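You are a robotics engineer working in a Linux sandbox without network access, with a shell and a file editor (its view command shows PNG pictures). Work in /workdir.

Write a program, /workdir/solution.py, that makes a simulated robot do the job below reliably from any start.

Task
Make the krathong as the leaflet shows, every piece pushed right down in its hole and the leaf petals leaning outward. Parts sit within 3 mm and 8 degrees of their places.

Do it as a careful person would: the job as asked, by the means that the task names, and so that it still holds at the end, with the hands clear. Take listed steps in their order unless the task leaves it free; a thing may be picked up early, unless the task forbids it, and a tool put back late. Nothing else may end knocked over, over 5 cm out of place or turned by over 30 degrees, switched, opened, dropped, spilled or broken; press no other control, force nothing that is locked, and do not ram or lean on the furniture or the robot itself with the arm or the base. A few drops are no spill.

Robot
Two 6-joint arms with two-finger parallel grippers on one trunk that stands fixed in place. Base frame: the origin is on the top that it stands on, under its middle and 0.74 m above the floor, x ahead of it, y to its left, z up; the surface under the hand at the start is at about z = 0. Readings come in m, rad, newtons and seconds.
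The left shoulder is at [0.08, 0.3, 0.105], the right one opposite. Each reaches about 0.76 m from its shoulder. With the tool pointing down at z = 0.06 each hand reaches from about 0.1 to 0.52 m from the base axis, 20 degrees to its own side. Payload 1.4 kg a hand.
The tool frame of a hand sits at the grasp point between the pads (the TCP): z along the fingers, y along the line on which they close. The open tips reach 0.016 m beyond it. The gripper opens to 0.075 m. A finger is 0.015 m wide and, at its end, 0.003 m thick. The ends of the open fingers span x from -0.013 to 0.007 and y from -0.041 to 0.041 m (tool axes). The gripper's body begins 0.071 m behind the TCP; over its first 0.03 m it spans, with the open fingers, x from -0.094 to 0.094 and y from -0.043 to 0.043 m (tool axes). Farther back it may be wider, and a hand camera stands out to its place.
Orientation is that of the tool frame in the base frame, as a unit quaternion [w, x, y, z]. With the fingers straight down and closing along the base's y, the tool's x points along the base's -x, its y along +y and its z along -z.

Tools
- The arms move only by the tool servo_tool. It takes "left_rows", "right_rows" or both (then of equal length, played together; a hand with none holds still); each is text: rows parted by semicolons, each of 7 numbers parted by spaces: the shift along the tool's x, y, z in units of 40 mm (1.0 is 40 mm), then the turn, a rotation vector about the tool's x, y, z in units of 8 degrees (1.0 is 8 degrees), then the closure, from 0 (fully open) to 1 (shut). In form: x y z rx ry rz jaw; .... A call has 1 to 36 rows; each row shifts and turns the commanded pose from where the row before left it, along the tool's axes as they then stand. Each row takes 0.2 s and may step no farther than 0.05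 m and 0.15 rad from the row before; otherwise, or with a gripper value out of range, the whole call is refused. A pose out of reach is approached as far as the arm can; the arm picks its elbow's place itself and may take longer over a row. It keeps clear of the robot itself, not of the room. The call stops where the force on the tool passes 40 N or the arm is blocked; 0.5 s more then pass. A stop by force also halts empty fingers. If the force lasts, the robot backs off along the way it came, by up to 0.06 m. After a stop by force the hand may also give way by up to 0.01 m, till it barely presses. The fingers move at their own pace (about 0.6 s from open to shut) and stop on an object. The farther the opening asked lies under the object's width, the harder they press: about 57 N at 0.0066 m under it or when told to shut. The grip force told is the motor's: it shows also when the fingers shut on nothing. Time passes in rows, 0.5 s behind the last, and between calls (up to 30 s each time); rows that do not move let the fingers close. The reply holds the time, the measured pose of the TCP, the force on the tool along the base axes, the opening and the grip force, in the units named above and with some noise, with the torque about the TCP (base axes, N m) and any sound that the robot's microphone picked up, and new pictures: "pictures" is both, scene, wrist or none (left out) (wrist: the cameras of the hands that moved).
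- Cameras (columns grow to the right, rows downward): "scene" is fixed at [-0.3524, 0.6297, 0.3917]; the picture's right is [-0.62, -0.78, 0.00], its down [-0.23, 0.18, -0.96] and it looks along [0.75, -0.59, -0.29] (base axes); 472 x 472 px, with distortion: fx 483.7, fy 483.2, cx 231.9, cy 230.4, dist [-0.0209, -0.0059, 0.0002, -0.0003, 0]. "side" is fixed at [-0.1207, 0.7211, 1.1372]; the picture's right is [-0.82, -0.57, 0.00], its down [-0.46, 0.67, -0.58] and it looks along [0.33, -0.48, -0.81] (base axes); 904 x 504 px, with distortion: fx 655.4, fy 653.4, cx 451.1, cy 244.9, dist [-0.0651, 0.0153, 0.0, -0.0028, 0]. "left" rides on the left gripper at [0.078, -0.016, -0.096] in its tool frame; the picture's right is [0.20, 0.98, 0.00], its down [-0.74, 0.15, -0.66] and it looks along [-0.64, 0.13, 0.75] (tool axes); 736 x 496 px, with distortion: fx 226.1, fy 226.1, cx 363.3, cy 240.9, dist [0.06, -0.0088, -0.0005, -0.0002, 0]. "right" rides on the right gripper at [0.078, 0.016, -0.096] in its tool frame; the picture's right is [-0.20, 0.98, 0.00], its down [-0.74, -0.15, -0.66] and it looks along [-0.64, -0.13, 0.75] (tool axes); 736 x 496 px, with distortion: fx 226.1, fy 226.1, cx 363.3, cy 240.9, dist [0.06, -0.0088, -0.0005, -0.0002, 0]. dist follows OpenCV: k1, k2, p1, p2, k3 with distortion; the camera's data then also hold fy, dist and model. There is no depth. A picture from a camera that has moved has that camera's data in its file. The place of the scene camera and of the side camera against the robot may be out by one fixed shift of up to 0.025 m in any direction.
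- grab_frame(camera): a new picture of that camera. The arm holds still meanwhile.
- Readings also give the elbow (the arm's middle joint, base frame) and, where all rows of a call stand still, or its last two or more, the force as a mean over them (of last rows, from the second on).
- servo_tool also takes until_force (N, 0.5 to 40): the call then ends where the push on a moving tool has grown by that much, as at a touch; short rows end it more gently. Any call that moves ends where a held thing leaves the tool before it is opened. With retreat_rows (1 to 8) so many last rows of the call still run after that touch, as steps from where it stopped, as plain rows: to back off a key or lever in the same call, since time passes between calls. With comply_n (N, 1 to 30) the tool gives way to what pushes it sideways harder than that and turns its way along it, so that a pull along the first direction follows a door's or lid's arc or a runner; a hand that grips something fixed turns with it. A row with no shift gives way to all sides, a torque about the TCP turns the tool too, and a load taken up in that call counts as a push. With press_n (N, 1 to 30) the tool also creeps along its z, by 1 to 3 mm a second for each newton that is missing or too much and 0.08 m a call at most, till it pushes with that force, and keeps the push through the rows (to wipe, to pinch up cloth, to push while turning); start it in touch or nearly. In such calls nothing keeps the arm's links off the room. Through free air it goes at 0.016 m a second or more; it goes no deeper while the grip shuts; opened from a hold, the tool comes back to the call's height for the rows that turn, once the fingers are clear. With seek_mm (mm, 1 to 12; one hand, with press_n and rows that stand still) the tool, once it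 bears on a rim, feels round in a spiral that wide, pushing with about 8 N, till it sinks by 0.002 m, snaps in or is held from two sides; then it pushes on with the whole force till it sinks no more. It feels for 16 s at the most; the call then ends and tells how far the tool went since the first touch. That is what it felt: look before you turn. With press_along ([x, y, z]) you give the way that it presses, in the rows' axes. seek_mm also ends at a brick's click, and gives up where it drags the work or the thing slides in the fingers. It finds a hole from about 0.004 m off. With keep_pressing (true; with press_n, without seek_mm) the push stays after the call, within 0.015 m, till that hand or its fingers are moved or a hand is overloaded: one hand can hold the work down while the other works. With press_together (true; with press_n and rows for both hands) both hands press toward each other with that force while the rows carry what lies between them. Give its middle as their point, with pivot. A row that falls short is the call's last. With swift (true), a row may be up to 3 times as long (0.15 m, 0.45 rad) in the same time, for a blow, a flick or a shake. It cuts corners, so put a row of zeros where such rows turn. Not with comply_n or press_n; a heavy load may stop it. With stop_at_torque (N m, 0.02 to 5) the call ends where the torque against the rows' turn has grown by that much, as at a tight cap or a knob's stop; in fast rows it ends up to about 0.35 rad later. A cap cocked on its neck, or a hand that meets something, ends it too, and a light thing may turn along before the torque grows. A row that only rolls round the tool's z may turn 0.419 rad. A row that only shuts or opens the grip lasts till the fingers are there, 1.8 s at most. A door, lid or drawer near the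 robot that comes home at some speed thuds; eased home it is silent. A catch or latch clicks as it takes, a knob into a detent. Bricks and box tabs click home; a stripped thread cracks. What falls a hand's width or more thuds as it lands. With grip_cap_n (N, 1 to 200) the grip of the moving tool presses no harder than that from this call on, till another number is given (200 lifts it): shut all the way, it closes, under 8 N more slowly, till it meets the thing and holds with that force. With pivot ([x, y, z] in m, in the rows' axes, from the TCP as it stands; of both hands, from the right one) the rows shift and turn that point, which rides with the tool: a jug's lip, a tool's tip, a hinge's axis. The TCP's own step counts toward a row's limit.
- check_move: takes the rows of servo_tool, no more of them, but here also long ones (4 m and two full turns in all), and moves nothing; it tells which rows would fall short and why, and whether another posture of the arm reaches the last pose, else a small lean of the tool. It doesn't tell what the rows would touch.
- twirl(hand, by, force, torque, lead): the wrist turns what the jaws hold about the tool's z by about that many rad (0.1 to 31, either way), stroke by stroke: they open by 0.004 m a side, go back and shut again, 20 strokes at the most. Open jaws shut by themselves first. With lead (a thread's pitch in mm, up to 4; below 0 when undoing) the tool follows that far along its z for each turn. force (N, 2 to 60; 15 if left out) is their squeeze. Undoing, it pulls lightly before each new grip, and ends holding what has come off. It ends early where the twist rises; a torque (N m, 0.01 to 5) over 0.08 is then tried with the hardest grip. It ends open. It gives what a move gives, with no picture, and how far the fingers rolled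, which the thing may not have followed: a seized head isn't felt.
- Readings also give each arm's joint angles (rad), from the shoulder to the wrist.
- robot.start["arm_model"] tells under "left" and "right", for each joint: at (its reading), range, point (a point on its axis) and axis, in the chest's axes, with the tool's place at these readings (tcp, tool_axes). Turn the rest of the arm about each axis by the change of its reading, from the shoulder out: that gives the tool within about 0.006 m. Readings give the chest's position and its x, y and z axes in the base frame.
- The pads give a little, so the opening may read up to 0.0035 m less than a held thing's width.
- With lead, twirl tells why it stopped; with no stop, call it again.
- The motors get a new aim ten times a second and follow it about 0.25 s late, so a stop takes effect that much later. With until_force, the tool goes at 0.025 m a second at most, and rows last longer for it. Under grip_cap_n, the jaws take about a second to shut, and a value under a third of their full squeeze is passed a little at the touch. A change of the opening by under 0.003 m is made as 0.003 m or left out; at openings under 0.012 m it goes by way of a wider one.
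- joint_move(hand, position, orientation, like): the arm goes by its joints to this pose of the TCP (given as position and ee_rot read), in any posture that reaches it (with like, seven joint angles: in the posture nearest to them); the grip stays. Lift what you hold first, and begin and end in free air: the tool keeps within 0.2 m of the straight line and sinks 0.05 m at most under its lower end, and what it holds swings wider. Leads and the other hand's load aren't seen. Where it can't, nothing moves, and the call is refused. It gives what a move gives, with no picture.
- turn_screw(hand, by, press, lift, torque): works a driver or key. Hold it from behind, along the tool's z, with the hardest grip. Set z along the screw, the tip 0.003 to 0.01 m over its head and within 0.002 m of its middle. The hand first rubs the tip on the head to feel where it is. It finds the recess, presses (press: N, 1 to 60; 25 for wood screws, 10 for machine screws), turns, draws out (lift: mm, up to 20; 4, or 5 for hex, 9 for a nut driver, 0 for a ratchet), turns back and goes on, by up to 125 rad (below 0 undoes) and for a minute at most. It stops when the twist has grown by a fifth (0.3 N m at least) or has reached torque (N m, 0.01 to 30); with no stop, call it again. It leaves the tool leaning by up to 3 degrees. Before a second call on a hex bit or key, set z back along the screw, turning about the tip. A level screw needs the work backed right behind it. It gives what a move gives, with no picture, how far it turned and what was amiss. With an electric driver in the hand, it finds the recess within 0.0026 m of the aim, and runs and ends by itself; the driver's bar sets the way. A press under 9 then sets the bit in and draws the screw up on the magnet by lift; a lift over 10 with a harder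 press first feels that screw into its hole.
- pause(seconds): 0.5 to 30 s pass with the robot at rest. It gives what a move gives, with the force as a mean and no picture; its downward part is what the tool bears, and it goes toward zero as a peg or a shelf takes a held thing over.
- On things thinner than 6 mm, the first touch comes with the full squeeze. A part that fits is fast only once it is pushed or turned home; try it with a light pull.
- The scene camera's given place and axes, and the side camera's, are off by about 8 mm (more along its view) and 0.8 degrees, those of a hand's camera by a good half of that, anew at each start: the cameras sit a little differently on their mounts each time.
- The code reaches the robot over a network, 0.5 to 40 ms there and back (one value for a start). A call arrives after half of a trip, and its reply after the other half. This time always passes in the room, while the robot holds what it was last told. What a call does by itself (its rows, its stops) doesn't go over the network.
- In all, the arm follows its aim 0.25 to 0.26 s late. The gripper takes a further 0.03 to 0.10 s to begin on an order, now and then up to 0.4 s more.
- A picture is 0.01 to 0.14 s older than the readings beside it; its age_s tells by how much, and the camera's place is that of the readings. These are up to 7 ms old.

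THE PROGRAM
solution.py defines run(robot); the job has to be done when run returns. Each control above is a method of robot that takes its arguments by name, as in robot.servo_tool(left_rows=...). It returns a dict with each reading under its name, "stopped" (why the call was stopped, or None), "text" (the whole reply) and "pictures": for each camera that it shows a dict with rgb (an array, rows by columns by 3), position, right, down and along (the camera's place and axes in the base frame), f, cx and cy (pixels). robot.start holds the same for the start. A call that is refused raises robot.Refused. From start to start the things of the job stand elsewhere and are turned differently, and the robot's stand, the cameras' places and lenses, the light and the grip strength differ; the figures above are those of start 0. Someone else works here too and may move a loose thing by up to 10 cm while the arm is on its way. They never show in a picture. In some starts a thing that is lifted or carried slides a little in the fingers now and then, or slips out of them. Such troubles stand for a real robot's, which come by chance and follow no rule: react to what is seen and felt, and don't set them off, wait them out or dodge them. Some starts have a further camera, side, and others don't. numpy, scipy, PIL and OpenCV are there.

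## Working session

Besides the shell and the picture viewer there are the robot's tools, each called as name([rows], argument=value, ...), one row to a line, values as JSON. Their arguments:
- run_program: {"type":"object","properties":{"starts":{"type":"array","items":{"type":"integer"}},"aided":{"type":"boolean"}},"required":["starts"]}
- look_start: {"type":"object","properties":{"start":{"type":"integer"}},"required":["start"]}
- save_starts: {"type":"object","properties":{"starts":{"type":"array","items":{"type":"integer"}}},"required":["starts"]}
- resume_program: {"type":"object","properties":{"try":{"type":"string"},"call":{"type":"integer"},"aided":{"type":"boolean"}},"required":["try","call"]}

Start 0 reads:
time_s: 0.0
left_position: [0.3981, 0.2958, 0.1113]
left_ee_rot: [-0.008, 0.001, 1.0, -0.004]
left_ft_force: [-0.8, -0.3, 0.3]
left_moment: [0.03, 0.02, 0.01]
left_grip_width: 0.0749
left_gripper_force: 0.0
left_joint angles: [0.007, 0.447, 0.0, 1.333, 1.377, 1.562, 0.005]
left_elbow: [0.1941, 0.2992, 0.3429]
right_position: [0.3985, -0.2964, 0.1191]
right_ee_rot: [-0.014, 0.0, 1.0, 0.002]
right_ft_force: [0.2, 0.0, 0.6]
right_moment: [0.0, -0.02, 0.02]
right_grip_width: 0.0749
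right_gripper_force: 0.0
right_joint angles: [0.007, 0.463, 0.0, 1.283, 1.426, 1.566, 0.007]
right_elbow: [0.1981, -0.2989, 0.3409]
chest position: [-0.0001, -0.0001, 0.1051]
chest axes: [[1.0, 0.0, 0.0], [0.0, 1.0, 0.0], [0.0, 0.0, 1.0]]
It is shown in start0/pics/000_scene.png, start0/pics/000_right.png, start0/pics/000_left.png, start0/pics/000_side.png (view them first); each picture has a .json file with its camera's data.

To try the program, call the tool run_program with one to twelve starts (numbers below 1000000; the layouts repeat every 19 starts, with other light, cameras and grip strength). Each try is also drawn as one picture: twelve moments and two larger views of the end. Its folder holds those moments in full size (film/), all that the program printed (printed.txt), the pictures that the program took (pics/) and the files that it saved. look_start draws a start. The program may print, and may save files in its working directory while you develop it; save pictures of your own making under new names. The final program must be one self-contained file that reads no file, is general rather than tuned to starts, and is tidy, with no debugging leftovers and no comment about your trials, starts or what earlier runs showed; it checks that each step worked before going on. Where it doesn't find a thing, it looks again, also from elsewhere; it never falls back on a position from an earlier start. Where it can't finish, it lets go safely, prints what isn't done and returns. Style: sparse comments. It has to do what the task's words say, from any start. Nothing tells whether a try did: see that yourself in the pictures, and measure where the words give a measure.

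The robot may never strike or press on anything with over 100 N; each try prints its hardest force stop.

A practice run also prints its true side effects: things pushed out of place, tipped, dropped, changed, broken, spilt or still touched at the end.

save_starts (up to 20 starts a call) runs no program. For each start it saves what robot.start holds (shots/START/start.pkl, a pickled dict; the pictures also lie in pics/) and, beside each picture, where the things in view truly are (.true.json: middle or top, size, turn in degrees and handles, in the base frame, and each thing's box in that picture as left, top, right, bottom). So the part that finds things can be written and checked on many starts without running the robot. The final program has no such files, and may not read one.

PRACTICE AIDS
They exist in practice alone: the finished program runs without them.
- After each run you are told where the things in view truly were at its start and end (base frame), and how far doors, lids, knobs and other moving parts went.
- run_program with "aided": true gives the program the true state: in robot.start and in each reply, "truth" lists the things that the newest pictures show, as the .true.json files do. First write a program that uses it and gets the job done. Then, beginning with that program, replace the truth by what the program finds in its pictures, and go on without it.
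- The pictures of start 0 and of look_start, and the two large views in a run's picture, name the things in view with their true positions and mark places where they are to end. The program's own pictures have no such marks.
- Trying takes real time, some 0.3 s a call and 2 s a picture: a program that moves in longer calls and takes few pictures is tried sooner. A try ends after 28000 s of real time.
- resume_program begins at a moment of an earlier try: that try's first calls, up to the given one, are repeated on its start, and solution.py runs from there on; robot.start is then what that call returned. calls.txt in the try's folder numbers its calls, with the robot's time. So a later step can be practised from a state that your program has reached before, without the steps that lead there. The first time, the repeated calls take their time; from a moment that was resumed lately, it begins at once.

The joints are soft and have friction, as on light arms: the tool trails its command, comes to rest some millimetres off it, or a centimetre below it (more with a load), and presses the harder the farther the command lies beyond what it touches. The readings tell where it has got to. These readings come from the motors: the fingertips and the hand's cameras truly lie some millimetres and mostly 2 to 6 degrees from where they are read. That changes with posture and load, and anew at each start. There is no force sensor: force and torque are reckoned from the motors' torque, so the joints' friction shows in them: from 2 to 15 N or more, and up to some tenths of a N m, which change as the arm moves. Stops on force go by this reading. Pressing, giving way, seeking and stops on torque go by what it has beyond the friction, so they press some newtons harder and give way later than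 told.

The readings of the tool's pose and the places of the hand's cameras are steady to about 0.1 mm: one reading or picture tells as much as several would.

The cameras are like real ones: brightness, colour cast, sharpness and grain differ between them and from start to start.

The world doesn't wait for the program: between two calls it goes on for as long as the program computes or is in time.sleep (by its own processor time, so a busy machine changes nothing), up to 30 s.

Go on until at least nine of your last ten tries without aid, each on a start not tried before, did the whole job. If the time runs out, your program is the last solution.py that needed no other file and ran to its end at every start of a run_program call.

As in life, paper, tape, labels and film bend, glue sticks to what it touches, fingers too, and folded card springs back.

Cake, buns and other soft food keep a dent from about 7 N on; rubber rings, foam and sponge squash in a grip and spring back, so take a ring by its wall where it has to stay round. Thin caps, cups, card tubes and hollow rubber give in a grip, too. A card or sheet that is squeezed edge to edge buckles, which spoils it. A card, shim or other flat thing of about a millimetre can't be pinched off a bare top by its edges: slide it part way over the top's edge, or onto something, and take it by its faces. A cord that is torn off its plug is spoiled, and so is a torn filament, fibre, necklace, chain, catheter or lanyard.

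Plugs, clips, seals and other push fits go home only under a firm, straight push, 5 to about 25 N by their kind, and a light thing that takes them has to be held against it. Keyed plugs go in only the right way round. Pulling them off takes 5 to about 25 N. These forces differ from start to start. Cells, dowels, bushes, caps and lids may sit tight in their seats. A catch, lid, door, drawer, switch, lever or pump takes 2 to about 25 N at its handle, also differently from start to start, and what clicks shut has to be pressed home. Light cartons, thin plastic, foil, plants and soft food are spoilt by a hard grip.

```bash
cd /workdir; ls -laR . | head -50; cat start0/pics/*.json; nproc; free -g; python3 -c "import cv2, scipy, numpy; print(cv2.__version__, scipy.__version__, numpy.__version__)"
```

```text
.:
total 16
drwxr-xr-x  4 agent agent 4096 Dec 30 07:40 .
drwxr-xr-x 22 root  root  4096 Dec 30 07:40 ..
drwxr-xr-x  2 agent agent 4096 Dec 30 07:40 pics
drwxr-xr-x  3 agent agent 4096 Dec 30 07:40 start0

./pics:
total 8
drwxr-xr-x 2 agent agent 4096 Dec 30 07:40 .
drwxr-xr-x 4 agent agent 4096 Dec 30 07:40 ..

./start0:
total 12
drwxr-xr-x 3 agent agent 4096 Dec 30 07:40 .
drwxr-xr-x 4 agent agent 4096 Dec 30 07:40 ..
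drwxr-xr-x 2 agent agent 4096 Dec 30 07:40 pics

./start0/pics:
total 2092
drwxr-xr-x 2 agent agent   4096 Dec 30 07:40 .
drwxr-xr-x 3 agent agent   4096 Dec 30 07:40 ..
-rw-r--r-- 1 agent agent    276 Jan  1  1970 000_left.json
-rw-r--r-- 1 agent agent 510803 Jan  1  1970 000_left.png
-rw-r--r-- 1 agent agent    276 Jan  1  1970 000_right.json
-rw-r--r-- 1 agent agent 492191 Jan  1  1970 000_right.png
-rw-r--r-- 1 agent agent    280 Jan  1  1970 000_scene.json
-rw-r--r-- 1 agent agent 356531 Jan  1  1970 000_scene.png
-rw-r--r-- 1 agent agent    276 Jan  1  1970 000_side.json
-rw-r--r-- 1 agent agent 747896 Jan  1  1970 000_side.png
{"position": [0.3205, 0.281, 0.2093], "right": [-0.2007, 0.9797, -0.0039], "down": [0.7485, 0.1559, 0.6446], "along": [0.6321, 0.1265, -0.7645], "f": 226.1, "cx": 363.3, "cy": 240.9, "fy": 226.1, "dist": [0.06, -0.0088, -0.0005, -0.0002, 0], "model": "radial", "age_s": 0.039}{"position": [0.3239, -0.2794, 0.2167], "right": [0.2028, 0.9793, 0.0006], "down": [0.7564, -0.157, 0.635], "along": [0.6219, -0.1283, -0.7725], "f": 226.1, "cx": 363.3, "cy": 240.9, "fy": 226.1, "dist": [0.06, -0.0088, -0.0005, -0.0002, 0], "model": "radial", "age_s": 0.028}{"position": [-0.3524, 0.6297, 0.3917], "right": [-0.6214, -0.7835, 0.0], "down": [-0.2292, 0.1818, -0.9563], "along": [0.7492, -0.5942, -0.2925], "f": 483.7, "cx": 231.9, "cy": 230.4, "fy": 483.2, "dist": [-0.0209, -0.0059, 0.0002, -0.0003, 0], "model": "radial", "age_s": 0.024}{"position": [-0.1207, 0.7211, 1.1372], "right": [-0.8235, -0.5674, 0.0], "down": [-0.4603, 0.6681, -0.5846], "along": [0.3317, -0.4814, -0.8113], "f": 655.4, "cx": 451.1, "cy": 244.9, "fy": 653.4, "dist": [-0.0651, 0.0153, 0.0, -0.0028, 0], "model": "radial", "age_s": 0.043}2
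               total        used        free      shared  buff/cache   available
Mem:               3           0           3           0           0           3
Swap:              0           0           0
4.12.0 1.16.1 2.3.5
```

View /workdir/start0/pics/000_scene.png

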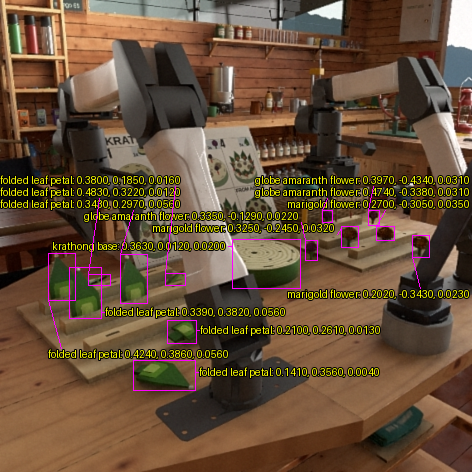

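View /workdir/start0/pics/000_side.png

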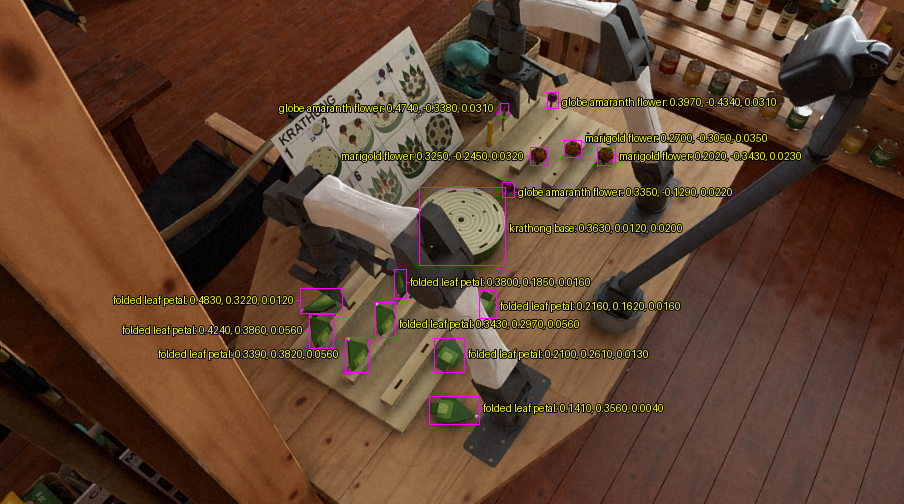

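View /workdir/start0/pics/000_left.png

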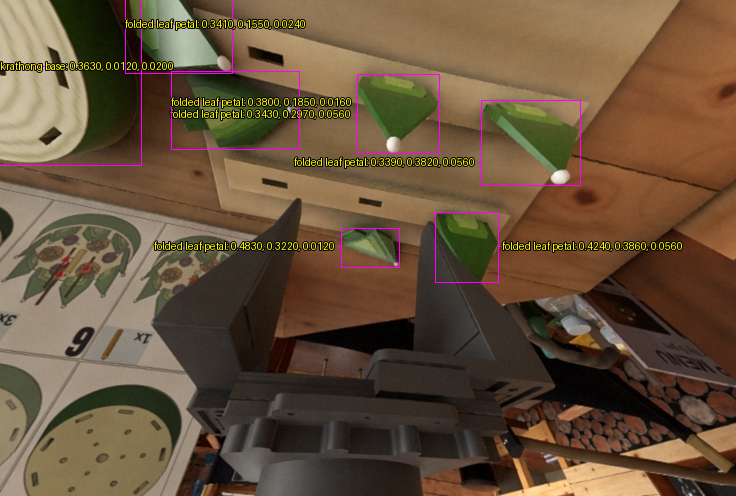

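View /workdir/start0/pics/000_right.png

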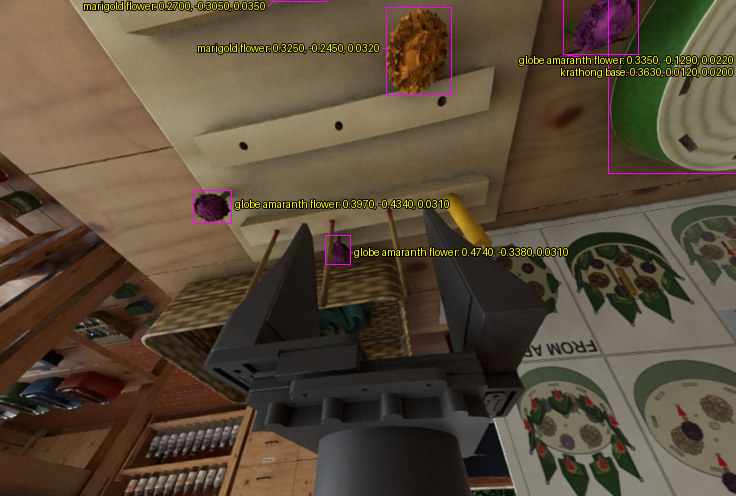

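save_starts(starts=[0,1,2,3,4,5,6,7,8,9,10,11,12,13,14,15,16,17,18])

```text
shots/0: start.pkl, pics/000_scene.true.json, pics/000_right.true.json, pics/000_left.true.json, pics/000_side.true.json
shots/1: start.pkl, pics/000_scene.true.json, pics/000_right.true.json, pics/000_left.true.json, pics/000_side.true.json
shots/2: start.pkl, pics/000_scene.true.json, pics/000_right.true.json, pics/000_left.true.json, pics/000_side.true.json
shots/3: start.pkl, pics/000_scene.true.json, pics/000_right.true.json, pics/000_left.true.json, pics/000_side.true.json
shots/4: start.pkl, pics/000_scene.true.json, pics/000_right.true.json, pics/000_left.true.json, pics/000_side.true.json
shots/5: start.pkl, pics/000_scene.true.json, pics/000_right.true.json, pics/000_left.true.json, pics/000_side.true.json
shots/6: start.pkl, pics/000_scene.true.json, pics/000_right.true.json, pics/000_left.true.json, pics/000_side.true.json
shots/7: start.pkl, pics/000_scene.true.json, pics/000_right.true.json, pics/000_left.true.json, pics/000_side.true.json
shots/8: start.pkl, pics/000_scene.true.json, pics/000_right.true.json, pics/000_left.true.json, pics/000_side.true.json
shots/9: start.pkl, pics/000_scene.true.json, pics/000_right.true.json, pics/000_left.true.json, pics/000_side.true.json
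shots/10: start.pkl, pics/000_scene.true.json, pics/000_right.true.json, pics/000_left.true.json, pics/000_side.true.json
shots/11: start.pkl, pics/000_scene.true.json, pics/000_right.true.json, pics/000_left.true.json, pics/000_side.true.json
shots/12: start.pkl, pics/000_scene.true.json, pics/000_right.true.json, pics/000_left.true.json, pics/000_side.true.json
shots/13: start.pkl, pics/000_scene.true.json, pics/000_right.true.json, pics/000_left.true.json, pics/000_side.true.json
shots/14: start.pkl, pics/000_scene.true.json, pics/000_right.true.json, pics/000_left.true.json, pics/000_side.true.json
shots/15: start.pkl, pics/000_scene.true.json, pics/000_right.true.json, pics/000_left.true.json, pics/000_side.true.json
shots/16: start.pkl, pics/000_scene.true.json, pics/000_right.true.json, pics/000_left.true.json, pics/000_side.true.json
shots/17: start.pkl, pics/000_scene.true.json, pics/000_right.true.json, pics/000_left.true.json, pics/000_side.true.json
shots/18: start.pkl, pics/000_scene.true.json, pics/000_right.true.json, pics/000_left.true.json, pics/000_side.true.json
```

```bash
cd /workdir; ls shots/0 shots/0/pics shots/1/pics; cat shots/0/pics/000_side.true.json; echo; python3 -c "
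import pickle
d=pickle.load(open('shots/0/start.pkl','rb'))
for k,v in d.items():
    if k=='pictures':
        for c,p in v.items(): print(c,{kk:(vv.shape if kk=='rgb' else vv) for kk,vv in p.items()})
    else: print(k,repr(v))
"
```

```text
shots/0:
pics
start.pkl

shots/0/pics:
000_left.json
000_left.png
000_left.true.json
000_right.json
000_right.png
000_right.true.json
000_scene.json
000_scene.png
000_scene.true.json
000_side.json
000_side.png
000_side.true.json

shots/1/pics:
000_left.json
000_left.png
000_left.true.json
000_right.json
000_right.png
000_right.true.json
000_scene.json
000_scene.png
000_scene.true.json
000_side.json
000_side.png
000_side.true.json
{"time_s": 0.0, "things": [{"name": "krathong base", "centre": [0.363, 0.012, 0.02], "size": [0.183, 0.186, 0.04], "yaw": -91.0, "tilt": 0, "foot_top_z": [0.0, 0.04], "box": [419, 187, 505, 265]}, {"name": "marigold flower", "centre": [0.325, -0.245, 0.032], "size": [0.037, 0.037, 0.045], "yaw": -85.0, "tilt": 0, "foot_top_z": [0.009, 0.054], "box": [530, 147, 547, 165]}, {"name": "marigold flower", "centre": [0.27, -0.305, 0.035], "size": [0.037, 0.037, 0.045], "yaw": -90.0, "tilt": 0, "foot_top_z": [0.012, 0.057], "box": [564, 140, 581, 157]}, {"name": "marigold flower", "centre": [0.202, -0.343, 0.023], "size": [0.037, 0.037, 0.045], "yaw": 17.0, "tilt": 0, "foot_top_z": [0.0, 0.045], "box": [597, 147, 615, 165]}, {"name": "globe amaranth flower", "centre": [0.335, -0.129, 0.022], "size": [0.025, 0.025, 0.043], "yaw": -157.0, "tilt": 0, "foot_top_z": [0.0, 0.043], "box": [502, 182, 514, 197]}, {"name": "globe amaranth flower", "centre": [0.474, -0.338, 0.031], "size": [0.025, 0.025, 0.043], "yaw": -66.0, "tilt": 0, "foot_top_z": [0.009, 0.052], "box": [500, 103, 508, 117]}, {"name": "globe amaranth flower",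 "centre": [0.397, -0.434, 0.031], "size": [0.025, 0.025, 0.043], "yaw": -14.0, "tilt": 0, "foot_top_z": [0.009, 0.052], "box": [547, 92, 558, 108]}, {"name": "folded leaf petal", "centre": [0.141, 0.356, 0.004], "size": [0.047, 0.025, 0.087], "yaw": 114.0, "tilt": 78, "foot_top_z": [-0.018, 0.026], "box": [429, 396, 479, 424]}, {"name": "folded leaf petal", "centre": [0.21, 0.261, 0.013], "size": [0.047, 0.025, 0.087], "yaw": -178.0, "tilt": 78, "foot_top_z": [-0.009, 0.035], "box": [434, 338, 464, 372]}, {"name": "folded leaf petal", "centre": [0.216, 0.162, 0.016], "size": [0.047, 0.025, 0.087], "yaw": -170.0, "tilt": 107, "foot_top_z": [-0.009, 0.04], "box": [479, 290, 496, 318]}, {"name": "folded leaf petal", "centre": [0.339, 0.382, 0.056], "size": [0.047, 0.025, 0.087], "yaw": -87.0, "tilt": 0, "foot_top_z": [0.012, 0.099], "box": [345, 337, 369, 372]}, {"name": "folded leaf petal", "centre": [0.343, 0.297, 0.056], "size": [0.047, 0.025, 0.087], "yaw": -87.0, "tilt": 0, "foot_top_z": [0.012, 0.099], "box": [375, 302, 395, 337]}, {"name": "folded leaf petal", "centre": [0.341, 0.155, 0.024], "size": [0.047, 0.025, 0.087], "yaw": -12.0, "tilt": 49, "foot_top_z": [-0.014, 0.061]}, {"name": "folded leaf petal", "centre": [0.424, 0.386, 0.056], "size": [0.047, 0.025, 0.087], "yaw": -87.0, "tilt": 0, "foot_top_z": [0.012, 0.099], "box": [309, 314, 333, 348]}, {"name": "folded leaf petal", "centre": [0.483, 0.322, 0.012], "size": [0.047, 0.025, 0.087], "yaw": 141.0, "tilt": 118, "foot_top_z": [-0.025, 0.05], "box": [300, 288, 342, 313]}, {"name": "folded leaf petal", "centre": [0.38, 0.185, 0.016], "size": [0.047, 0.025, 0.087], "yaw": -162.0, "tilt": 107, "foot_top_z": [-0.009, 0.04], "box": [394, 269, 406, 298]}]}
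stopped None
text 'time_s: 0.0\nleft_position: [0.3981, 0.2958, 0.1113]\nleft_ee_rot: [-0.008, 0.001, 1.0, -0.004]\nleft_ft_force: [-0.8, -0.3, 0.3]\nleft_moment: [0.03, 0.02, 0.01]\nleft_grip_width: 0.0749\nleft_gripper_force: 0.0\nleft_joint angles: [0.007, 0.447, 0.0, 1.333, 1.377, 1.562, 0.005]\nleft_elbow: [0.1941, 0.2992, 0.3429]\nright_position: [0.3985, -0.2964, 0.1191]\nright_ee_rot: [-0.014, 0.0, 1.0, 0.002]\nright_ft_force: [0.2, 0.0, 0.6]\nright_moment: [0.0, -0.02, 0.02]\nright_grip_width: 0.0749\nright_gripper_force: 0.0\nright_joint angles: [0.007, 0.463, 0.0, 1.283, 1.426, 1.566, 0.007]\nright_elbow: [0.1981, -0.2989, 0.3409]\nchest position: [-0.0001, -0.0001, 0.1051]\nchest axes: [[1.0, 0.0, 0.0], [0.0, 1.0, 0.0], [0.0, 0.0, 1.0]]'
time_s 0.0
left_position [0.3981, 0.2958, 0.1113]
left_ee_rot [-0.008, 0.001, 1.0, -0.004]
left_ft_force [-0.8, -0.3, 0.3]
left_moment [0.03, 0.02, 0.01]
left_grip_width 0.0749
left_gripper_force 0.0
left_joint angles [0.007, 0.447, 0.0, 1.333, 1.377, 1.562, 0.005]
left_elbow [0.1941, 0.2992, 0.3429]
right_position [0.3985, -0.2964, 0.1191]
right_ee_rot [-0.014, 0.0, 1.0, 0.002]
right_ft_force [0.2, 0.0, 0.6]
right_moment [0.0, -0.02, 0.02]
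right_grip_width 0.0749
right_gripper_force 0.0
right_joint angles [0.007, 0.463, 0.0, 1.283, 1.426, 1.566, 0.007]
right_elbow [0.1981, -0.2989, 0.3409]
chest position [-0.0001, -0.0001, 0.1051]
chest axes [[1.0, 0.0, 0.0], [0.0, 1.0, 0.0], [0.0, 0.0, 1.0]]
scene {'position': array([-0.3524,  0.6297,  0.3917]), 'right': array([-0.6214, -0.7835,  0.    ]), 'down': array([-0.2292,  0.1818, -0.9563]), 'along': array([ 0.7492, -0.5942, -0.2925]), 'f': 483.7, 'cx': 231.9, 'cy': 230.4, 'fy': 483.2, 'dist': array([-0.0209, -0.0059,  0.0002, -0.0003,  0.    ]), 'model': 'radial', 'age_s': 0.024, 'rgb': (472, 472, 3)}
right {'position': array([ 0.3239, -0.2794,  0.2167]), 'right': array([2.028e-01, 9.793e-01, 6.000e-04]), 'down': array([ 0.7564, -0.157 ,  0.635 ]), 'along': array([ 0.6219, -0.1283, -0.7725]), 'f': 226.1, 'cx': 363.3, 'cy': 240.9, 'fy': 226.1, 'dist': array([ 0.06  , -0.0088, -0.0005, -0.0002,  0.    ]), 'model': 'radial', 'age_s': 0.028, 'rgb': (496, 736, 3)}
left {'position': array([0.3205, 0.281 , 0.2093]), 'right': array([-0.2007,  0.9797, -0.0039]), 'down': array([0.7485, 0.1559, 0.6446]), 'along': array([ 0.6321,  0.1265, -0.7645]), 'f': 226.1, 'cx': 363.3, 'cy': 240.9, 'fy': 226.1, 'dist': array([ 0.06  , -0.0088, -0.0005, -0.0002,  0.    ]), 'model': 'radial', 'age_s': 0.039, 'rgb': (496, 736, 3)}
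side {'position': array([-0.1207,  0.7211,  1.1372]), 'right': array([-0.8235, -0.5674,  0.    ]), 'down': array([-0.4603,  0.6681, -0.5846]), 'along': array([ 0.3317, -0.4814, -0.8113]), 'f': 655.4, 'cx': 451.1, 'cy': 244.9, 'fy': 653.4, 'dist': array([-0.0651,  0.0153,  0.    , -0.0028,  0.    ]), 'model': 'radial', 'age_s': 0.043, 'rgb': (504, 904, 3)}
arm_model {'left': {'at': [0.00716, 0.44628, 0.0, 1.33378, 1.37724, 1.56242, 0.00524], 'range': [[-2.58309, 3.01942], [-1.53589, 2.05949], [0.0, 0.0], [0.03491, 3.05433], [-1.53589, 1.53589], [0.03491, 3.10669], [-2.05949, 2.05949]], 'point': [[0.06, 0.3, -0.0409], [0.08, 0.2998, 0.0], [0.08, 0.2998, 0.0], [0.1939, 0.299, 0.2382], [0.446, 0.2972, 0.246], [0.4844, 0.2969, 0.1714], [0.4443, 0.2969, 0.1367]], 'axis': [[0.0, 0.0, -1.0], [0.0072, 1.0, 0.0], [0.0, 0.0, 0.0], [0.0072, 1.0, 0.0], [0.0072, 1.0, 0.0], [0.9999, -0.0072, -0.0157], [0.0158, 0.0083, 0.9998]], 'slides': [False, False, False, False, False, False, False], 'tcp': [0.3983, 0.2959, 0.0064], 'tool_axes': [[-0.9999, 0.002, 0.0158], [0.0019, 1.0, -0.0084], [-0.0158, -0.0083, -0.9998]]}, 'right': {'at': [0.00733, 0.46269, 0.0, 1.28229, 1.42524, 1.56573, 0.00698], 'range': [[-2.58309, 3.01942], [-1.53589, 2.05949], [0.0, 0.0], [0.03491, 3.05433], [-1.53589, 1.53589], [0.03491, 3.10669], [-2.05949, 2.05949]], 'point': [[0.06, -0.3, -0.0409], [0.08, -0.2998, 0.0], [0.08, -0.2998, 0.0], [0.1978, -0.299, 0.2363], [0.4495, -0.2971, 0.2529], [0.4869, -0.2968, 0.1779], [0.4464, -0.297, 0.1437]], 'axis': [[0.0, 0.0, 1.0], [-0.0074, 1.0, 0.0], [0.0, 0.0, 0.0], [-0.0074, 1.0, 0.0], [-0.0074, 1.0, 0.0], [-0.9996, -0.0074, 0.0284], [-0.0285, 0.0049, -0.9996]], 'slides': [False, False, False, False, False, False, False], 'tcp': [0.3987, -0.2963, 0.014], 'tool_axes': [[-0.9996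, -0.0004, 0.0285], [-0.0003, 1.0, 0.0049], [-0.0285, 0.0049, -0.9996]]}}
```

```bash
cd /workdir; python3 -c "
import json,glob,os
for s in range(19):
    seen={}
    for f in sorted(glob.glob(f'shots/{s}/pics/*.true.json')):
        d=json.load(open(f))
        for t in d['things']:
            seen[(t['name'],tuple(t['centre']))]=t
        extra=[k for k in d if k not in('time_s','things')]
        if extra: print(extra)
    print('start',s,[os.path.basename(f) for f in glob.glob(f'shots/{s}/pics/*.png')])
    if s<5:
      for k in sorted(seen):
        t=seen[k]; print('   ',t['name'],t['centre'],t['size'],t['yaw'],t['tilt'],t['foot_top_z'],{a:b for a,b in t.items() if a not in ('name','centre','size','yaw','tilt','foot_top_z','box')})
    else:
      from collections import Counter
      print('   ',Counter((k[0],seen[k]['tilt']>10) for k in seen))
"
```

```text
start 0 ['000_scene.png', '000_left.png', '000_right.png', '000_side.png']
    folded leaf petal [0.141, 0.356, 0.004] [0.047, 0.025, 0.087] 114.0 78 [-0.018, 0.026] {}
    folded leaf petal [0.21, 0.261, 0.013] [0.047, 0.025, 0.087] -178.0 78 [-0.009, 0.035] {}
    folded leaf petal [0.216, 0.162, 0.016] [0.047, 0.025, 0.087] -170.0 107 [-0.009, 0.04] {}
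    folded leaf petal [0.339, 0.382, 0.056] [0.047, 0.025, 0.087] -87.0 0 [0.012, 0.099] {}
    folded leaf petal [0.341, 0.155, 0.024] [0.047, 0.025, 0.087] -12.0 49 [-0.014, 0.061] {}
    folded leaf petal [0.343, 0.297, 0.056] [0.047, 0.025, 0.087] -87.0 0 [0.012, 0.099] {}
    folded leaf petal [0.38, 0.185, 0.016] [0.047, 0.025, 0.087] -162.0 107 [-0.009, 0.04] {}
    folded leaf petal [0.424, 0.386, 0.056] [0.047, 0.025, 0.087] -87.0 0 [0.012, 0.099] {}
    folded leaf petal [0.483, 0.322, 0.012] [0.047, 0.025, 0.087] 141.0 118 [-0.025, 0.05] {}
    globe amaranth flower [0.335, -0.129, 0.022] [0.025, 0.025, 0.043] -157.0 0 [0.0, 0.043] {}
    globe amaranth flower [0.397, -0.434, 0.031] [0.025, 0.025, 0.043] -14.0 0 [0.009, 0.052] {}
    globe amaranth flower [0.474, -0.338, 0.031] [0.025, 0.025, 0.043] -66.0 0 [0.009, 0.052] {}
    krathong base [0.363, 0.012, 0.02] [0.183, 0.186, 0.04] -91.0 0 [0.0, 0.04] {}
    marigold flower [0.202, -0.343, 0.023] [0.037, 0.037, 0.045] 17.0 0 [0.0, 0.045] {}
    marigold flower [0.27, -0.305, 0.035] [0.037, 0.037, 0.045] -90.0 0 [0.012, 0.057] {}
    marigold flower [0.325, -0.245, 0.032] [0.037, 0.037, 0.045] -85.0 0 [0.009, 0.054] {}
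start 1 ['000_scene.png', '000_left.png', '000_right.png', '000_side.png']
    folded leaf petal [0.213, 0.393, 0.014] [0.047, 0.025, 0.087] 148.0 95 [-0.009, 0.038] {}
    folded leaf petal [0.228, 0.296, 0.016] [0.047, 0.025, 0.087] 40.0 107 [-0.009, 0.04] {}
    folded leaf petal [0.277, 0.21, 0.056] [0.047, 0.025, 0.087] -90.0 0 [0.012, 0.099] {}
    folded leaf petal [0.371, 0.452, 0.014] [0.047, 0.025, 0.087] -59.0 95 [-0.01, 0.037] {}
    folded leaf petal [0.381, 0.139, 0.014] [0.047, 0.025, 0.087] 149.0 92 [-0.005, 0.033] {}
    folded leaf petal [0.394, 0.293, 0.016] [0.047, 0.025, 0.087] -21.0 107 [-0.009, 0.04] {}
    folded leaf petal [0.441, 0.215, 0.033] [0.047, 0.025, 0.087] 92.0 77 [0.011, 0.055] {}
    folded leaf petal [0.481, 0.303, 0.016] [0.047, 0.025, 0.087] 4.0 107 [-0.009, 0.04] {}
    folded leaf petal [0.481, 0.447, 0.016] [0.047, 0.025, 0.087] -130.0 107 [-0.009, 0.04] {}
    globe amaranth flower [0.325, -0.158, 0.031] [0.025, 0.025, 0.043] -146.0 0 [0.009, 0.052] {}
    globe amaranth flower [0.397, -0.266, 0.031] [0.025, 0.025, 0.043] 49.0 0 [0.009, 0.052] {}
    globe amaranth flower [0.402, -0.448, 0.031] [0.025, 0.025, 0.043] 93.0 0 [0.009, 0.052] {}
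    krathong base [0.36, -0.003, 0.02] [0.183, 0.186, 0.04] -92.0 0 [0.0, 0.04] {}
    marigold flower [0.197, -0.337, 0.023] [0.037, 0.037, 0.045] 154.0 0 [0.0, 0.045] {}
    marigold flower [0.27, -0.385, 0.035] [0.037, 0.037, 0.045] -90.0 0 [0.012, 0.057] {}
    marigold flower [0.331, -0.378, 0.032] [0.037, 0.037, 0.045] -66.0 0 [0.009, 0.054] {}
start 2 ['000_scene.png', '000_left.png', '000_right.png', '000_side.png']
    folded leaf petal [0.155, 0.261, 0.004] [0.047, 0.025, 0.087] 23.0 78 [-0.018, 0.026] {}
    folded leaf petal [0.18, 0.191, 0.006] [0.047, 0.025, 0.087] -2.0 75 [-0.017, 0.03] {}
    folded leaf petal [0.254, 0.04, 0.014] [0.047, 0.025, 0.087] 120.0 95 [-0.009, 0.038] {}
    folded leaf petal [0.3, 0.255, 0.027] [0.047, 0.025, 0.087] 101.0 58 [-0.007, 0.061] {}
    folded leaf petal [0.362, 0.195, 0.056] [0.047, 0.025, 0.087] -90.0 0 [0.012, 0.099] {}
    folded leaf petal [0.385, 0.269, 0.027] [0.047, 0.025, 0.087] 92.0 58 [-0.007, 0.061] {}
    folded leaf petal [0.386, 0.032, 0.012] [0.047, 0.025, 0.087] -47.0 118 [-0.025, 0.049] {}
    folded leaf petal [0.447, 0.195, 0.056] [0.047, 0.025, 0.087] -90.0 0 [0.012, 0.099] {}
    folded leaf petal [0.472, 0.07, 0.028] [0.047, 0.025, 0.087] -98.0 89 [0.015, 0.042] {}
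    globe amaranth flower [0.288, -0.289, 0.031] [0.025, 0.025, 0.043] -99.0 0 [0.009, 0.052] {}
    globe amaranth flower [0.318, -0.415, 0.031] [0.025, 0.025, 0.043] 135.0 0 [0.009, 0.052] {}
    globe amaranth flower [0.343, -0.278, 0.031] [0.025, 0.025, 0.043] 127.0 0 [0.009, 0.052] {}
    krathong base [0.357, -0.113, 0.02] [0.183, 0.186, 0.04] 82.0 0 [0.0, 0.04] {}
    marigold flower [0.183, -0.411, 0.023] [0.037, 0.037, 0.045] -55.0 0 [0.0, 0.045] {}
    marigold flower [0.193, -0.48, 0.023] [0.037, 0.037, 0.045] 39.0 0 [0.0, 0.045] {}
    marigold flower [0.472, -0.661, 0.019] [0.037, 0.037, 0.045] 8.0 90 [0.0, 0.038] {}
start 3 ['000_scene.png', '000_left.png', '000_right.png', '000_side.png']
    folded leaf petal [0.131, 0.362, 0.004] [0.047, 0.025, 0.087] 26.0 78 [-0.018, 0.026] {}
    folded leaf petal [0.177, 0.234, 0.016] [0.047, 0.025, 0.087] 159.0 107 [-0.009, 0.04] {}
    folded leaf petal [0.195, 0.084, 0.012] [0.047, 0.025, 0.087] 48.0 119 [-0.025, 0.05] {}
    folded leaf petal [0.25, 0.233, 0.027] [0.047, 0.025, 0.087] 90.0 58 [-0.007, 0.061] {}
    folded leaf petal [0.287, 0.059, 0.008] [0.047, 0.025, 0.087] 161.0 84 [-0.009, 0.025] {}
    folded leaf petal [0.332, 0.26, 0.028] [0.047, 0.025, 0.087] 102.0 58 [-0.008, 0.065] {}
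    folded leaf petal [0.353, 0.291, 0.023] [0.047, 0.025, 0.087] -151.0 70 [-0.012, 0.058] {}
    folded leaf petal [0.421, 0.164, 0.026] [0.047, 0.025, 0.087] -98.0 80 [0.004, 0.048] {}
    folded leaf petal [0.43, 0.237, 0.016] [0.047, 0.025, 0.087] -10.0 107 [-0.009, 0.04] {}
    globe amaranth flower [0.242, -0.293, 0.031] [0.025, 0.025, 0.043] 170.0 0 [0.009, 0.052] {}
    globe amaranth flower [0.339, -0.233, 0.031] [0.025, 0.025, 0.043] 174.0 0 [0.009, 0.052] {}
    globe amaranth flower [0.345, -0.485, 0.031] [0.025, 0.025, 0.043] 32.0 0 [0.009, 0.052] {}
    krathong base [0.232, -0.065, 0.02] [0.183, 0.186, 0.04] 66.0 0 [0.0, 0.04] {}
    marigold flower [0.15, -0.437, 0.023] [0.037, 0.037, 0.045] 73.0 0 [0.0, 0.045] {}
    marigold flower [0.177, -0.365, 0.028] [0.037, 0.037, 0.045] -94.0 90 [0.006, 0.049] {}
    marigold flower [0.341, -0.334, 0.023] [0.037, 0.037, 0.045] 54.0 60 [-0.011, 0.056] {}
start 4 ['000_scene.png', '000_left.png', '000_right.png', '000_side.png']
    folded leaf petal [0.141, 0.351, 0.009] [0.047, 0.025, 0.087] 79.0 85 [-0.01, 0.028] {}
    folded leaf petal [0.174, 0.082, 0.012] [0.047, 0.025, 0.087] 46.0 118 [-0.025, 0.049] {}
    folded leaf petal [0.227, 0.245, 0.056] [0.047, 0.025, 0.087] -90.0 0 [0.012, 0.099] {}
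    folded leaf petal [0.267, 0.234, 0.013] [0.047, 0.025, 0.087] -150.0 78 [-0.009, 0.035] {}
    folded leaf petal [0.312, 0.16, 0.056] [0.047, 0.025, 0.087] -90.0 0 [0.012, 0.099] {}
    folded leaf petal [0.312, 0.33, 0.056] [0.047, 0.025, 0.087] -90.0 0 [0.012, 0.099] {}
    folded leaf petal [0.317, 0.09, 0.011] [0.047, 0.025, 0.087] 64.0 71 [-0.019, 0.042] {}
    folded leaf petal [0.385, 0.299, 0.033] [0.047, 0.025, 0.087] -122.0 77 [0.011, 0.055] {}
    folded leaf petal [0.438, 0.232, 0.016] [0.047, 0.025, 0.087] 162.0 107 [-0.009, 0.04] {}
    globe amaranth flower [0.259, -0.418, 0.031] [0.025, 0.025, 0.043] 94.0 0 [0.009, 0.052] {}
    globe amaranth flower [0.407, -0.478, 0.033] [0.025, 0.025, 0.043] -170.0 2 [0.011, 0.055] {}
    globe amaranth flower [0.423, -0.257, 0.031] [0.025, 0.025, 0.043] 10.0 0 [0.009, 0.052] {}
    krathong base [0.314, -0.085, 0.02] [0.183, 0.186, 0.04] -97.0 0 [0.0, 0.04] {}
    marigold flower [0.158, -0.348, 0.023] [0.037, 0.037, 0.045] 136.0 0 [0.0, 0.045] {}
    marigold flower [0.194, -0.444, 0.032] [0.037, 0.037, 0.045] -72.0 0 [0.009, 0.054] {}
    marigold flower [0.244, -0.293, 0.032] [0.037, 0.037, 0.045] -139.0 0 [0.009, 0.054] {}
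start 5 ['000_scene.png', '000_left.png', '000_right.png', '000_side.png']
    Counter({('folded leaf petal', True): 5, ('folded leaf petal', False): 4, ('globe amaranth flower', False): 3, ('marigold flower', True): 2, ('krathong base', False): 1, ('marigold flower', False): 1})
start 6 ['000_scene.png', '000_left.png', '000_right.png', '000_side.png']
    Counter({('folded leaf petal', True): 7, ('marigold flower', False): 3, ('globe amaranth flower', False): 3, ('folded leaf petal', False): 2, ('krathong base', False): 1})
start 7 ['000_scene.png', '000_left.png', '000_right.png', '000_side.png']
    Counter({('folded leaf petal', True): 8, ('marigold flower', False): 3, ('globe amaranth flower', False): 3, ('krathong base', False): 1, ('folded leaf petal', False): 1})
start 8 ['000_scene.png', '000_left.png', '000_right.png', '000_side.png']
    Counter({('folded leaf petal', True): 7, ('marigold flower', False): 2, ('globe amaranth flower', False): 2, ('folded leaf petal', False): 2, ('krathong base', False): 1, ('marigold flower', True): 1, ('globe amaranth flower', True): 1})
start 9 ['000_scene.png', '000_left.png', '000_right.png', '000_side.png']
    Counter({('folded leaf petal', False): 5, ('folded leaf petal', True): 4, ('marigold flower', False): 3, ('globe amaranth flower', False): 3, ('krathong base', False): 1})
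start 10 ['000_scene.png', '000_left.png', '000_right.png', '000_side.png']
    Counter({('folded leaf petal', True): 6, ('marigold flower', False): 3, ('globe amaranth flower', False): 3, ('folded leaf petal', False): 3, ('krathong base', False): 1})
start 11 ['000_scene.png', '000_left.png', '000_right.png', '000_side.png']
    Counter({('folded leaf petal', True): 6, ('marigold flower', False): 3, ('folded leaf petal', False): 3, ('globe amaranth flower', False): 2, ('krathong base', False): 1, ('globe amaranth flower', True): 1})
start 12 ['000_scene.png', '000_left.png', '000_right.png', '000_side.png']
    Counter({('folded leaf petal', True): 6, ('folded leaf petal', False): 3, ('marigold flower', False): 2, ('globe amaranth flower', False): 2, ('krathong base', False): 1, ('marigold flower', True): 1, ('globe amaranth flower', True): 1})
start 13 ['000_scene.png', '000_left.png', '000_right.png', '000_side.png']
    Counter({('folded leaf petal', True): 8, ('marigold flower', False): 3, ('globe amaranth flower', False): 3, ('krathong base', False): 1, ('folded leaf petal', False): 1})
start 14 ['000_scene.png', '000_left.png', '000_right.png', '000_side.png']
    Counter({('folded leaf petal', True): 5, ('folded leaf petal', False): 4, ('marigold flower', False): 2, ('globe amaranth flower', False): 2, ('krathong base', False): 1, ('marigold flower', True): 1, ('globe amaranth flower', True): 1})
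start 15 ['000_scene.png', '000_left.png', '000_right.png', '000_side.png']
    Counter({('folded leaf petal', True): 8, ('marigold flower', False): 3, ('globe amaranth flower', False): 2, ('krathong base', False): 1, ('globe amaranth flower', True): 1, ('folded leaf petal', False): 1})
start 16 ['000_scene.png', '000_left.png', '000_right.png', '000_side.png']
    Counter({('folded leaf petal', True): 7, ('globe amaranth flower', False): 3, ('marigold flower', True): 2, ('folded leaf petal', False): 2, ('krathong base', False): 1, ('marigold flower', False): 1})
start 17 ['000_scene.png', '000_left.png', '000_right.png', '000_side.png']
    Counter({('folded leaf petal', True): 7, ('marigold flower', False): 3, ('globe amaranth flower', False): 2, ('folded leaf petal', False): 2, ('krathong base', False): 1, ('globe amaranth flower', True): 1})
start 18 ['000_scene.png', '000_left.png', '000_right.png', '000_side.png']
    Counter({('folded leaf petal', True): 8, ('marigold flower', False): 3, ('globe amaranth flower', False): 3, ('krathong base', False): 1, ('folded leaf petal', False): 1})
```

View /workdir/shots/0/pics/000_side.png

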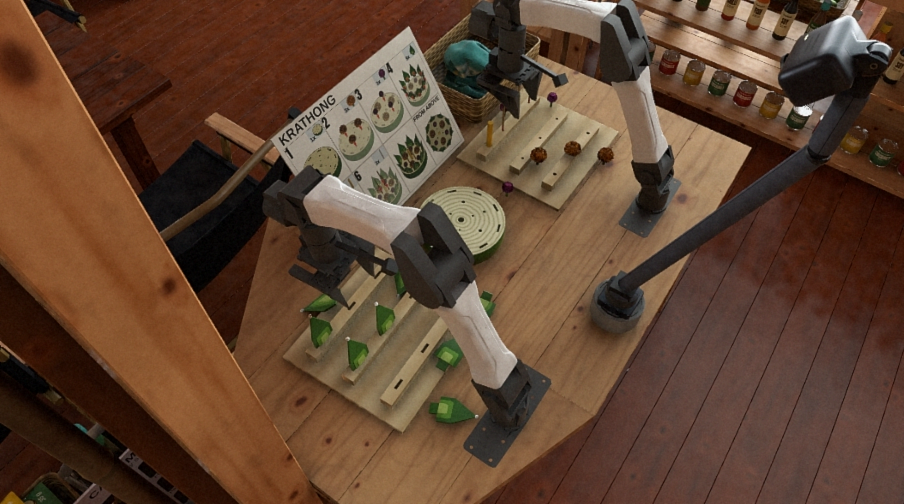

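View /workdir/shots/1/pics/000_side.png

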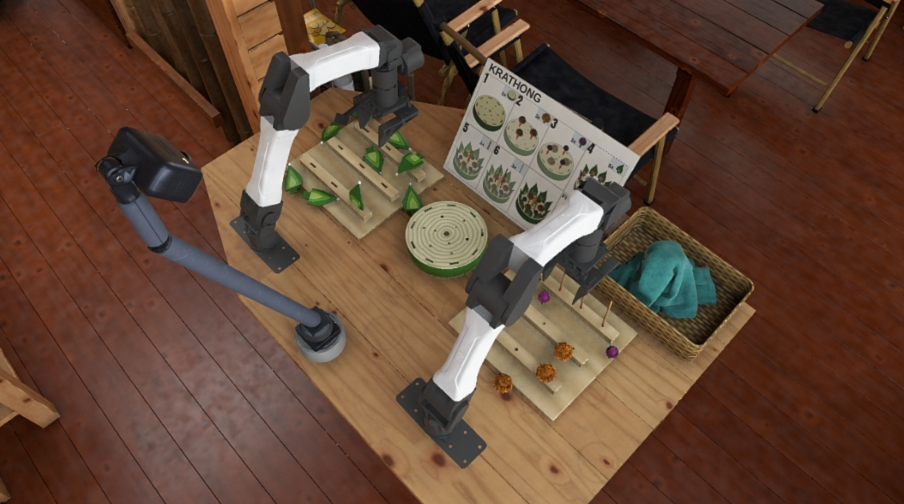

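```bash
cd /workdir; mkdir -p tmp; cat > tmp/mont.py <<'E'
import sys,cv2,numpy as np
def mont(files,out,cols=2,w=None):
    ims=[cv2.imread(f) if isinstance(f,str) else f for f in files]
    if w: ims=[cv2.resize(i,(w,int(i.shape[0]*w/i.shape[1])),interpolation=cv2.INTER_AREA if w<i.shape[1] else cv2.INTER_CUBIC) for i in ims]
    H=max(i.shape[0] for i in ims);W=max(i.shape[1] for i in ims)
    rows=(len(ims)+cols-1)//cols
    M=np.zeros((rows*H,cols*W,3),np.uint8)
    for k,i in enumerate(ims):
        M[k//cols*H:k//cols*H+i.shape[0],k%cols*W:k%cols*W+i.shape[1]]=i
    cv2.imwrite(out,M)
if __name__=='__main__':
    mont(sys.argv[4:],sys.argv[1],int(sys.argv[2]),int(sys.argv[3]) or None)
E
python3 tmp/mont.py tmp/m1.jpg 2 0 shots/{2,3,4,5,6,7}/pics/000_side.png; ls shots/*/pics/000_side.png | wc -l
```

```text
19
```

View /workdir/tmp/m1.jpg

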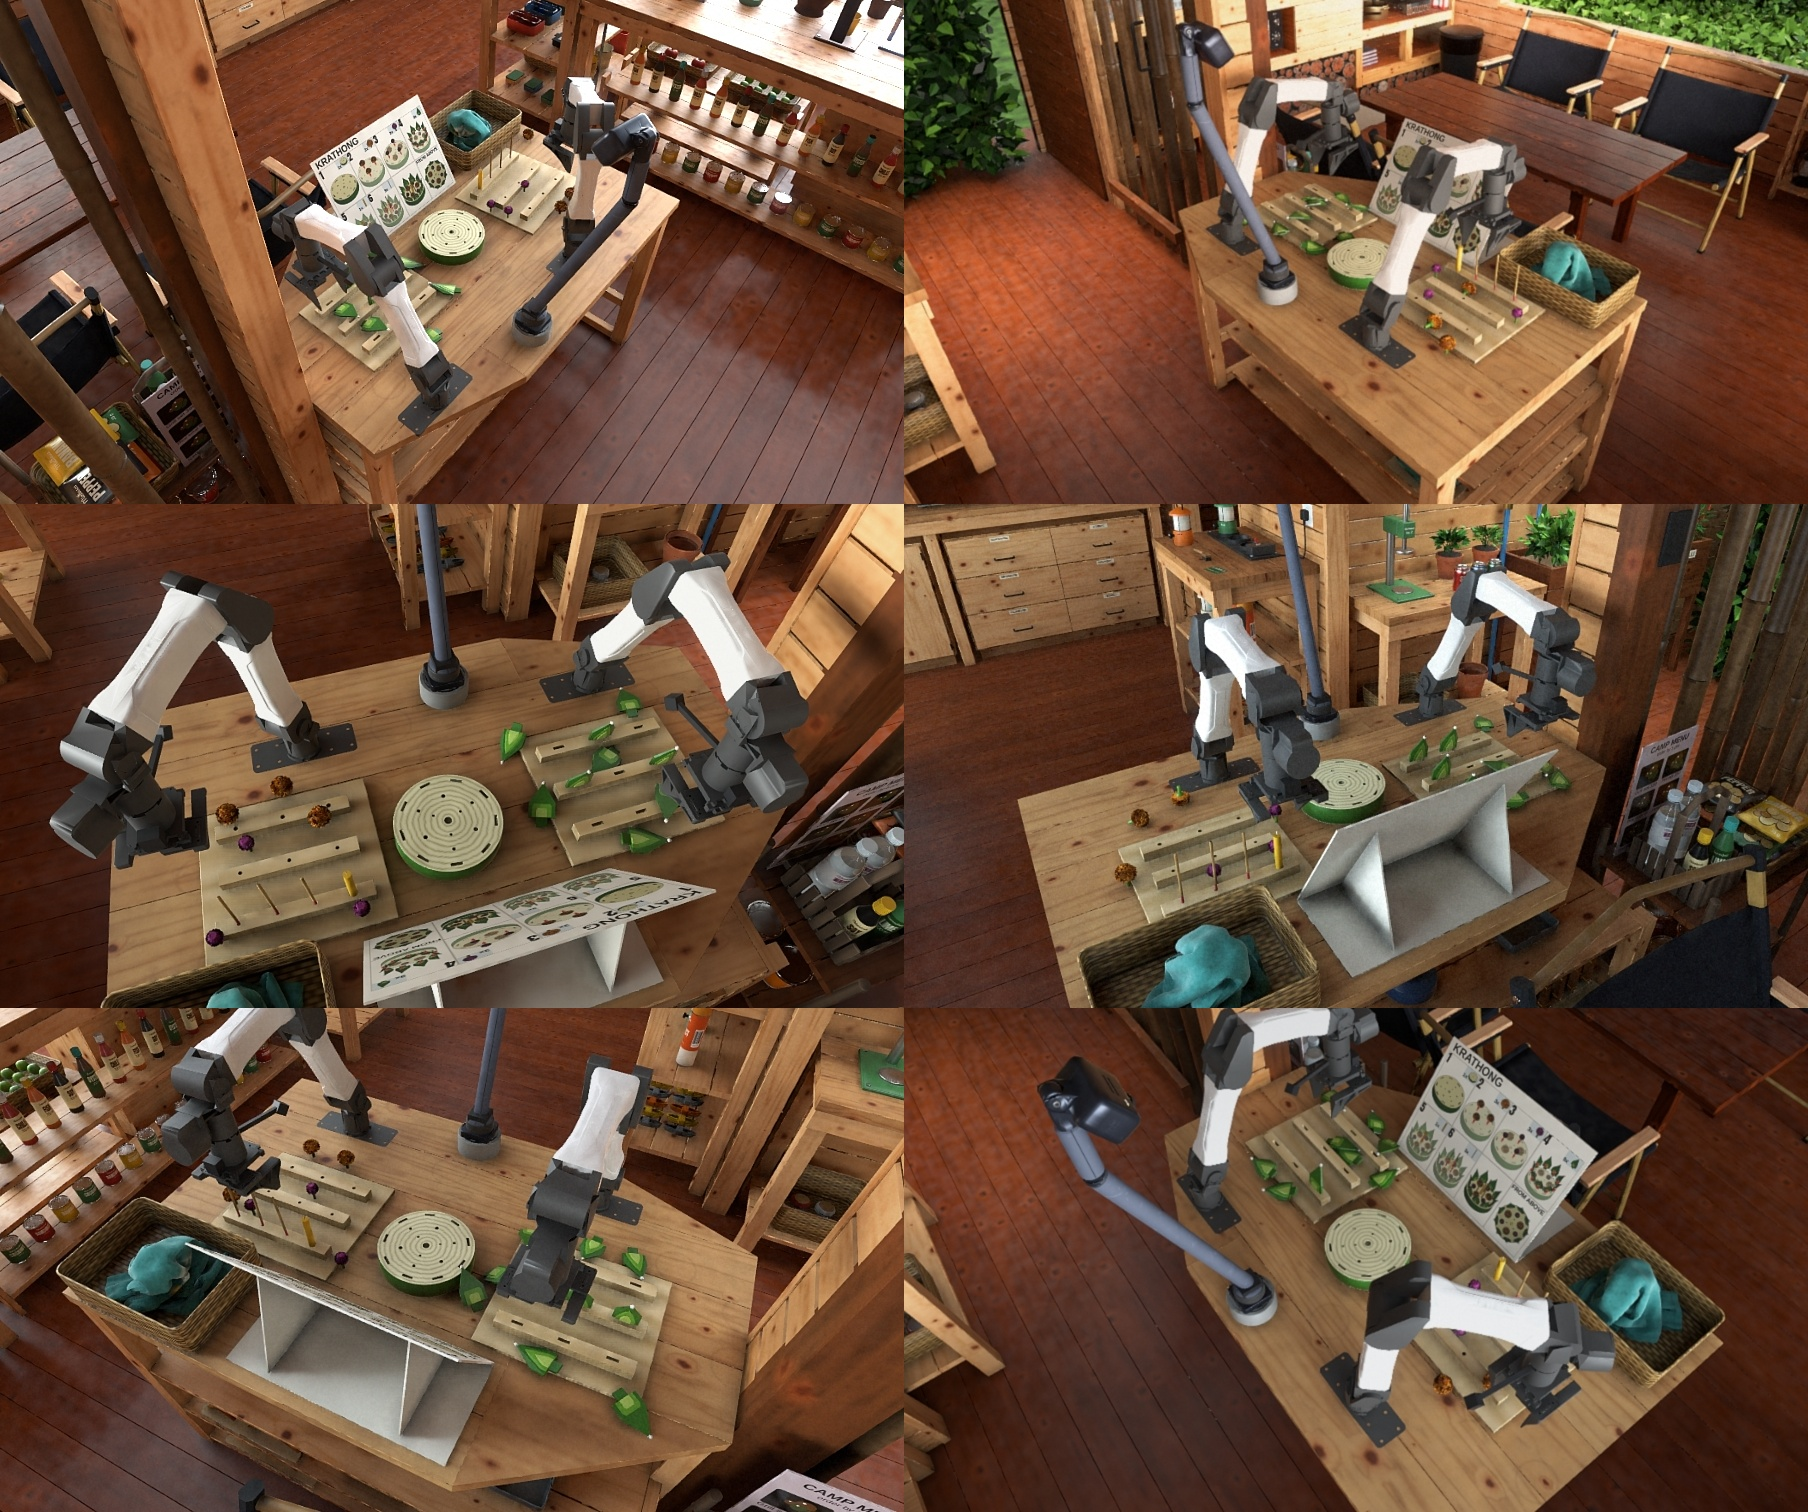

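```bash
cd /workdir; cat > solution.py <<'E'
import numpy as np, pickle
from scipy.spatial.transform import Rotation as Rot
def R_of(q): return Rot.from_quat([q[1],q[2],q[3],q[0]]).as_matrix()
def q_of(R):
    q=Rot.from_matrix(R).as_quat(); return [q[3],q[0],q[1],q[2]]
DOWN=np.diag([-1.,1,-1])
def rz(d): return Rot.from_euler('z',d,degrees=True).as_matrix()
def ry(d): return Rot.from_euler('y',d,degrees=True).as_matrix()
def run(robot):
    s=robot.start
    print([m for m in dir(robot) if not m.startswith('_')])
    print(s.get('truth'))
    log=[]
    def jm(h,p,R,cam=True):
        try:
            r=robot.joint_move(hand=h,position=[float(x) for x in p],orientation=[float(x) for x in q_of(R)])
        except robot.Refused as e:
            print('refused',e); return
        print('CMD',h,p,np.round(q_of(R),3)); print(r['text'])
        if cam:
            g=robot.grab_frame(camera=h); print(g['text']); log.append(g)
    r=robot.pause(seconds=2); print(r['text'])
    jm('left',[.36,.29,.2],DOWN)
    jm('right',[.36,-.29,.2],DOWN)
    jm('left',[.46,.08,.2],rz(-10)@ry(-25)@DOWN)
    jm('left',[.48,.05,.18],rz(0)@ry(-35)@DOWN)
    jm('left',[.48,-.07,.18],rz(0)@ry(-35)@DOWN)
    jm('left',[.36,.01,.12],rz(-30)@ry(30)@DOWN)
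    jm('left',[.36,.01,.10],rz(-30)@DOWN)
    jm('left',[.30,.29,.2],DOWN)
    for c in ('scene','side'):
        log.append(robot.grab_frame(camera=c))
    pickle.dump(log,open('log.pkl','wb'))
E
```

```text
(no output)
```

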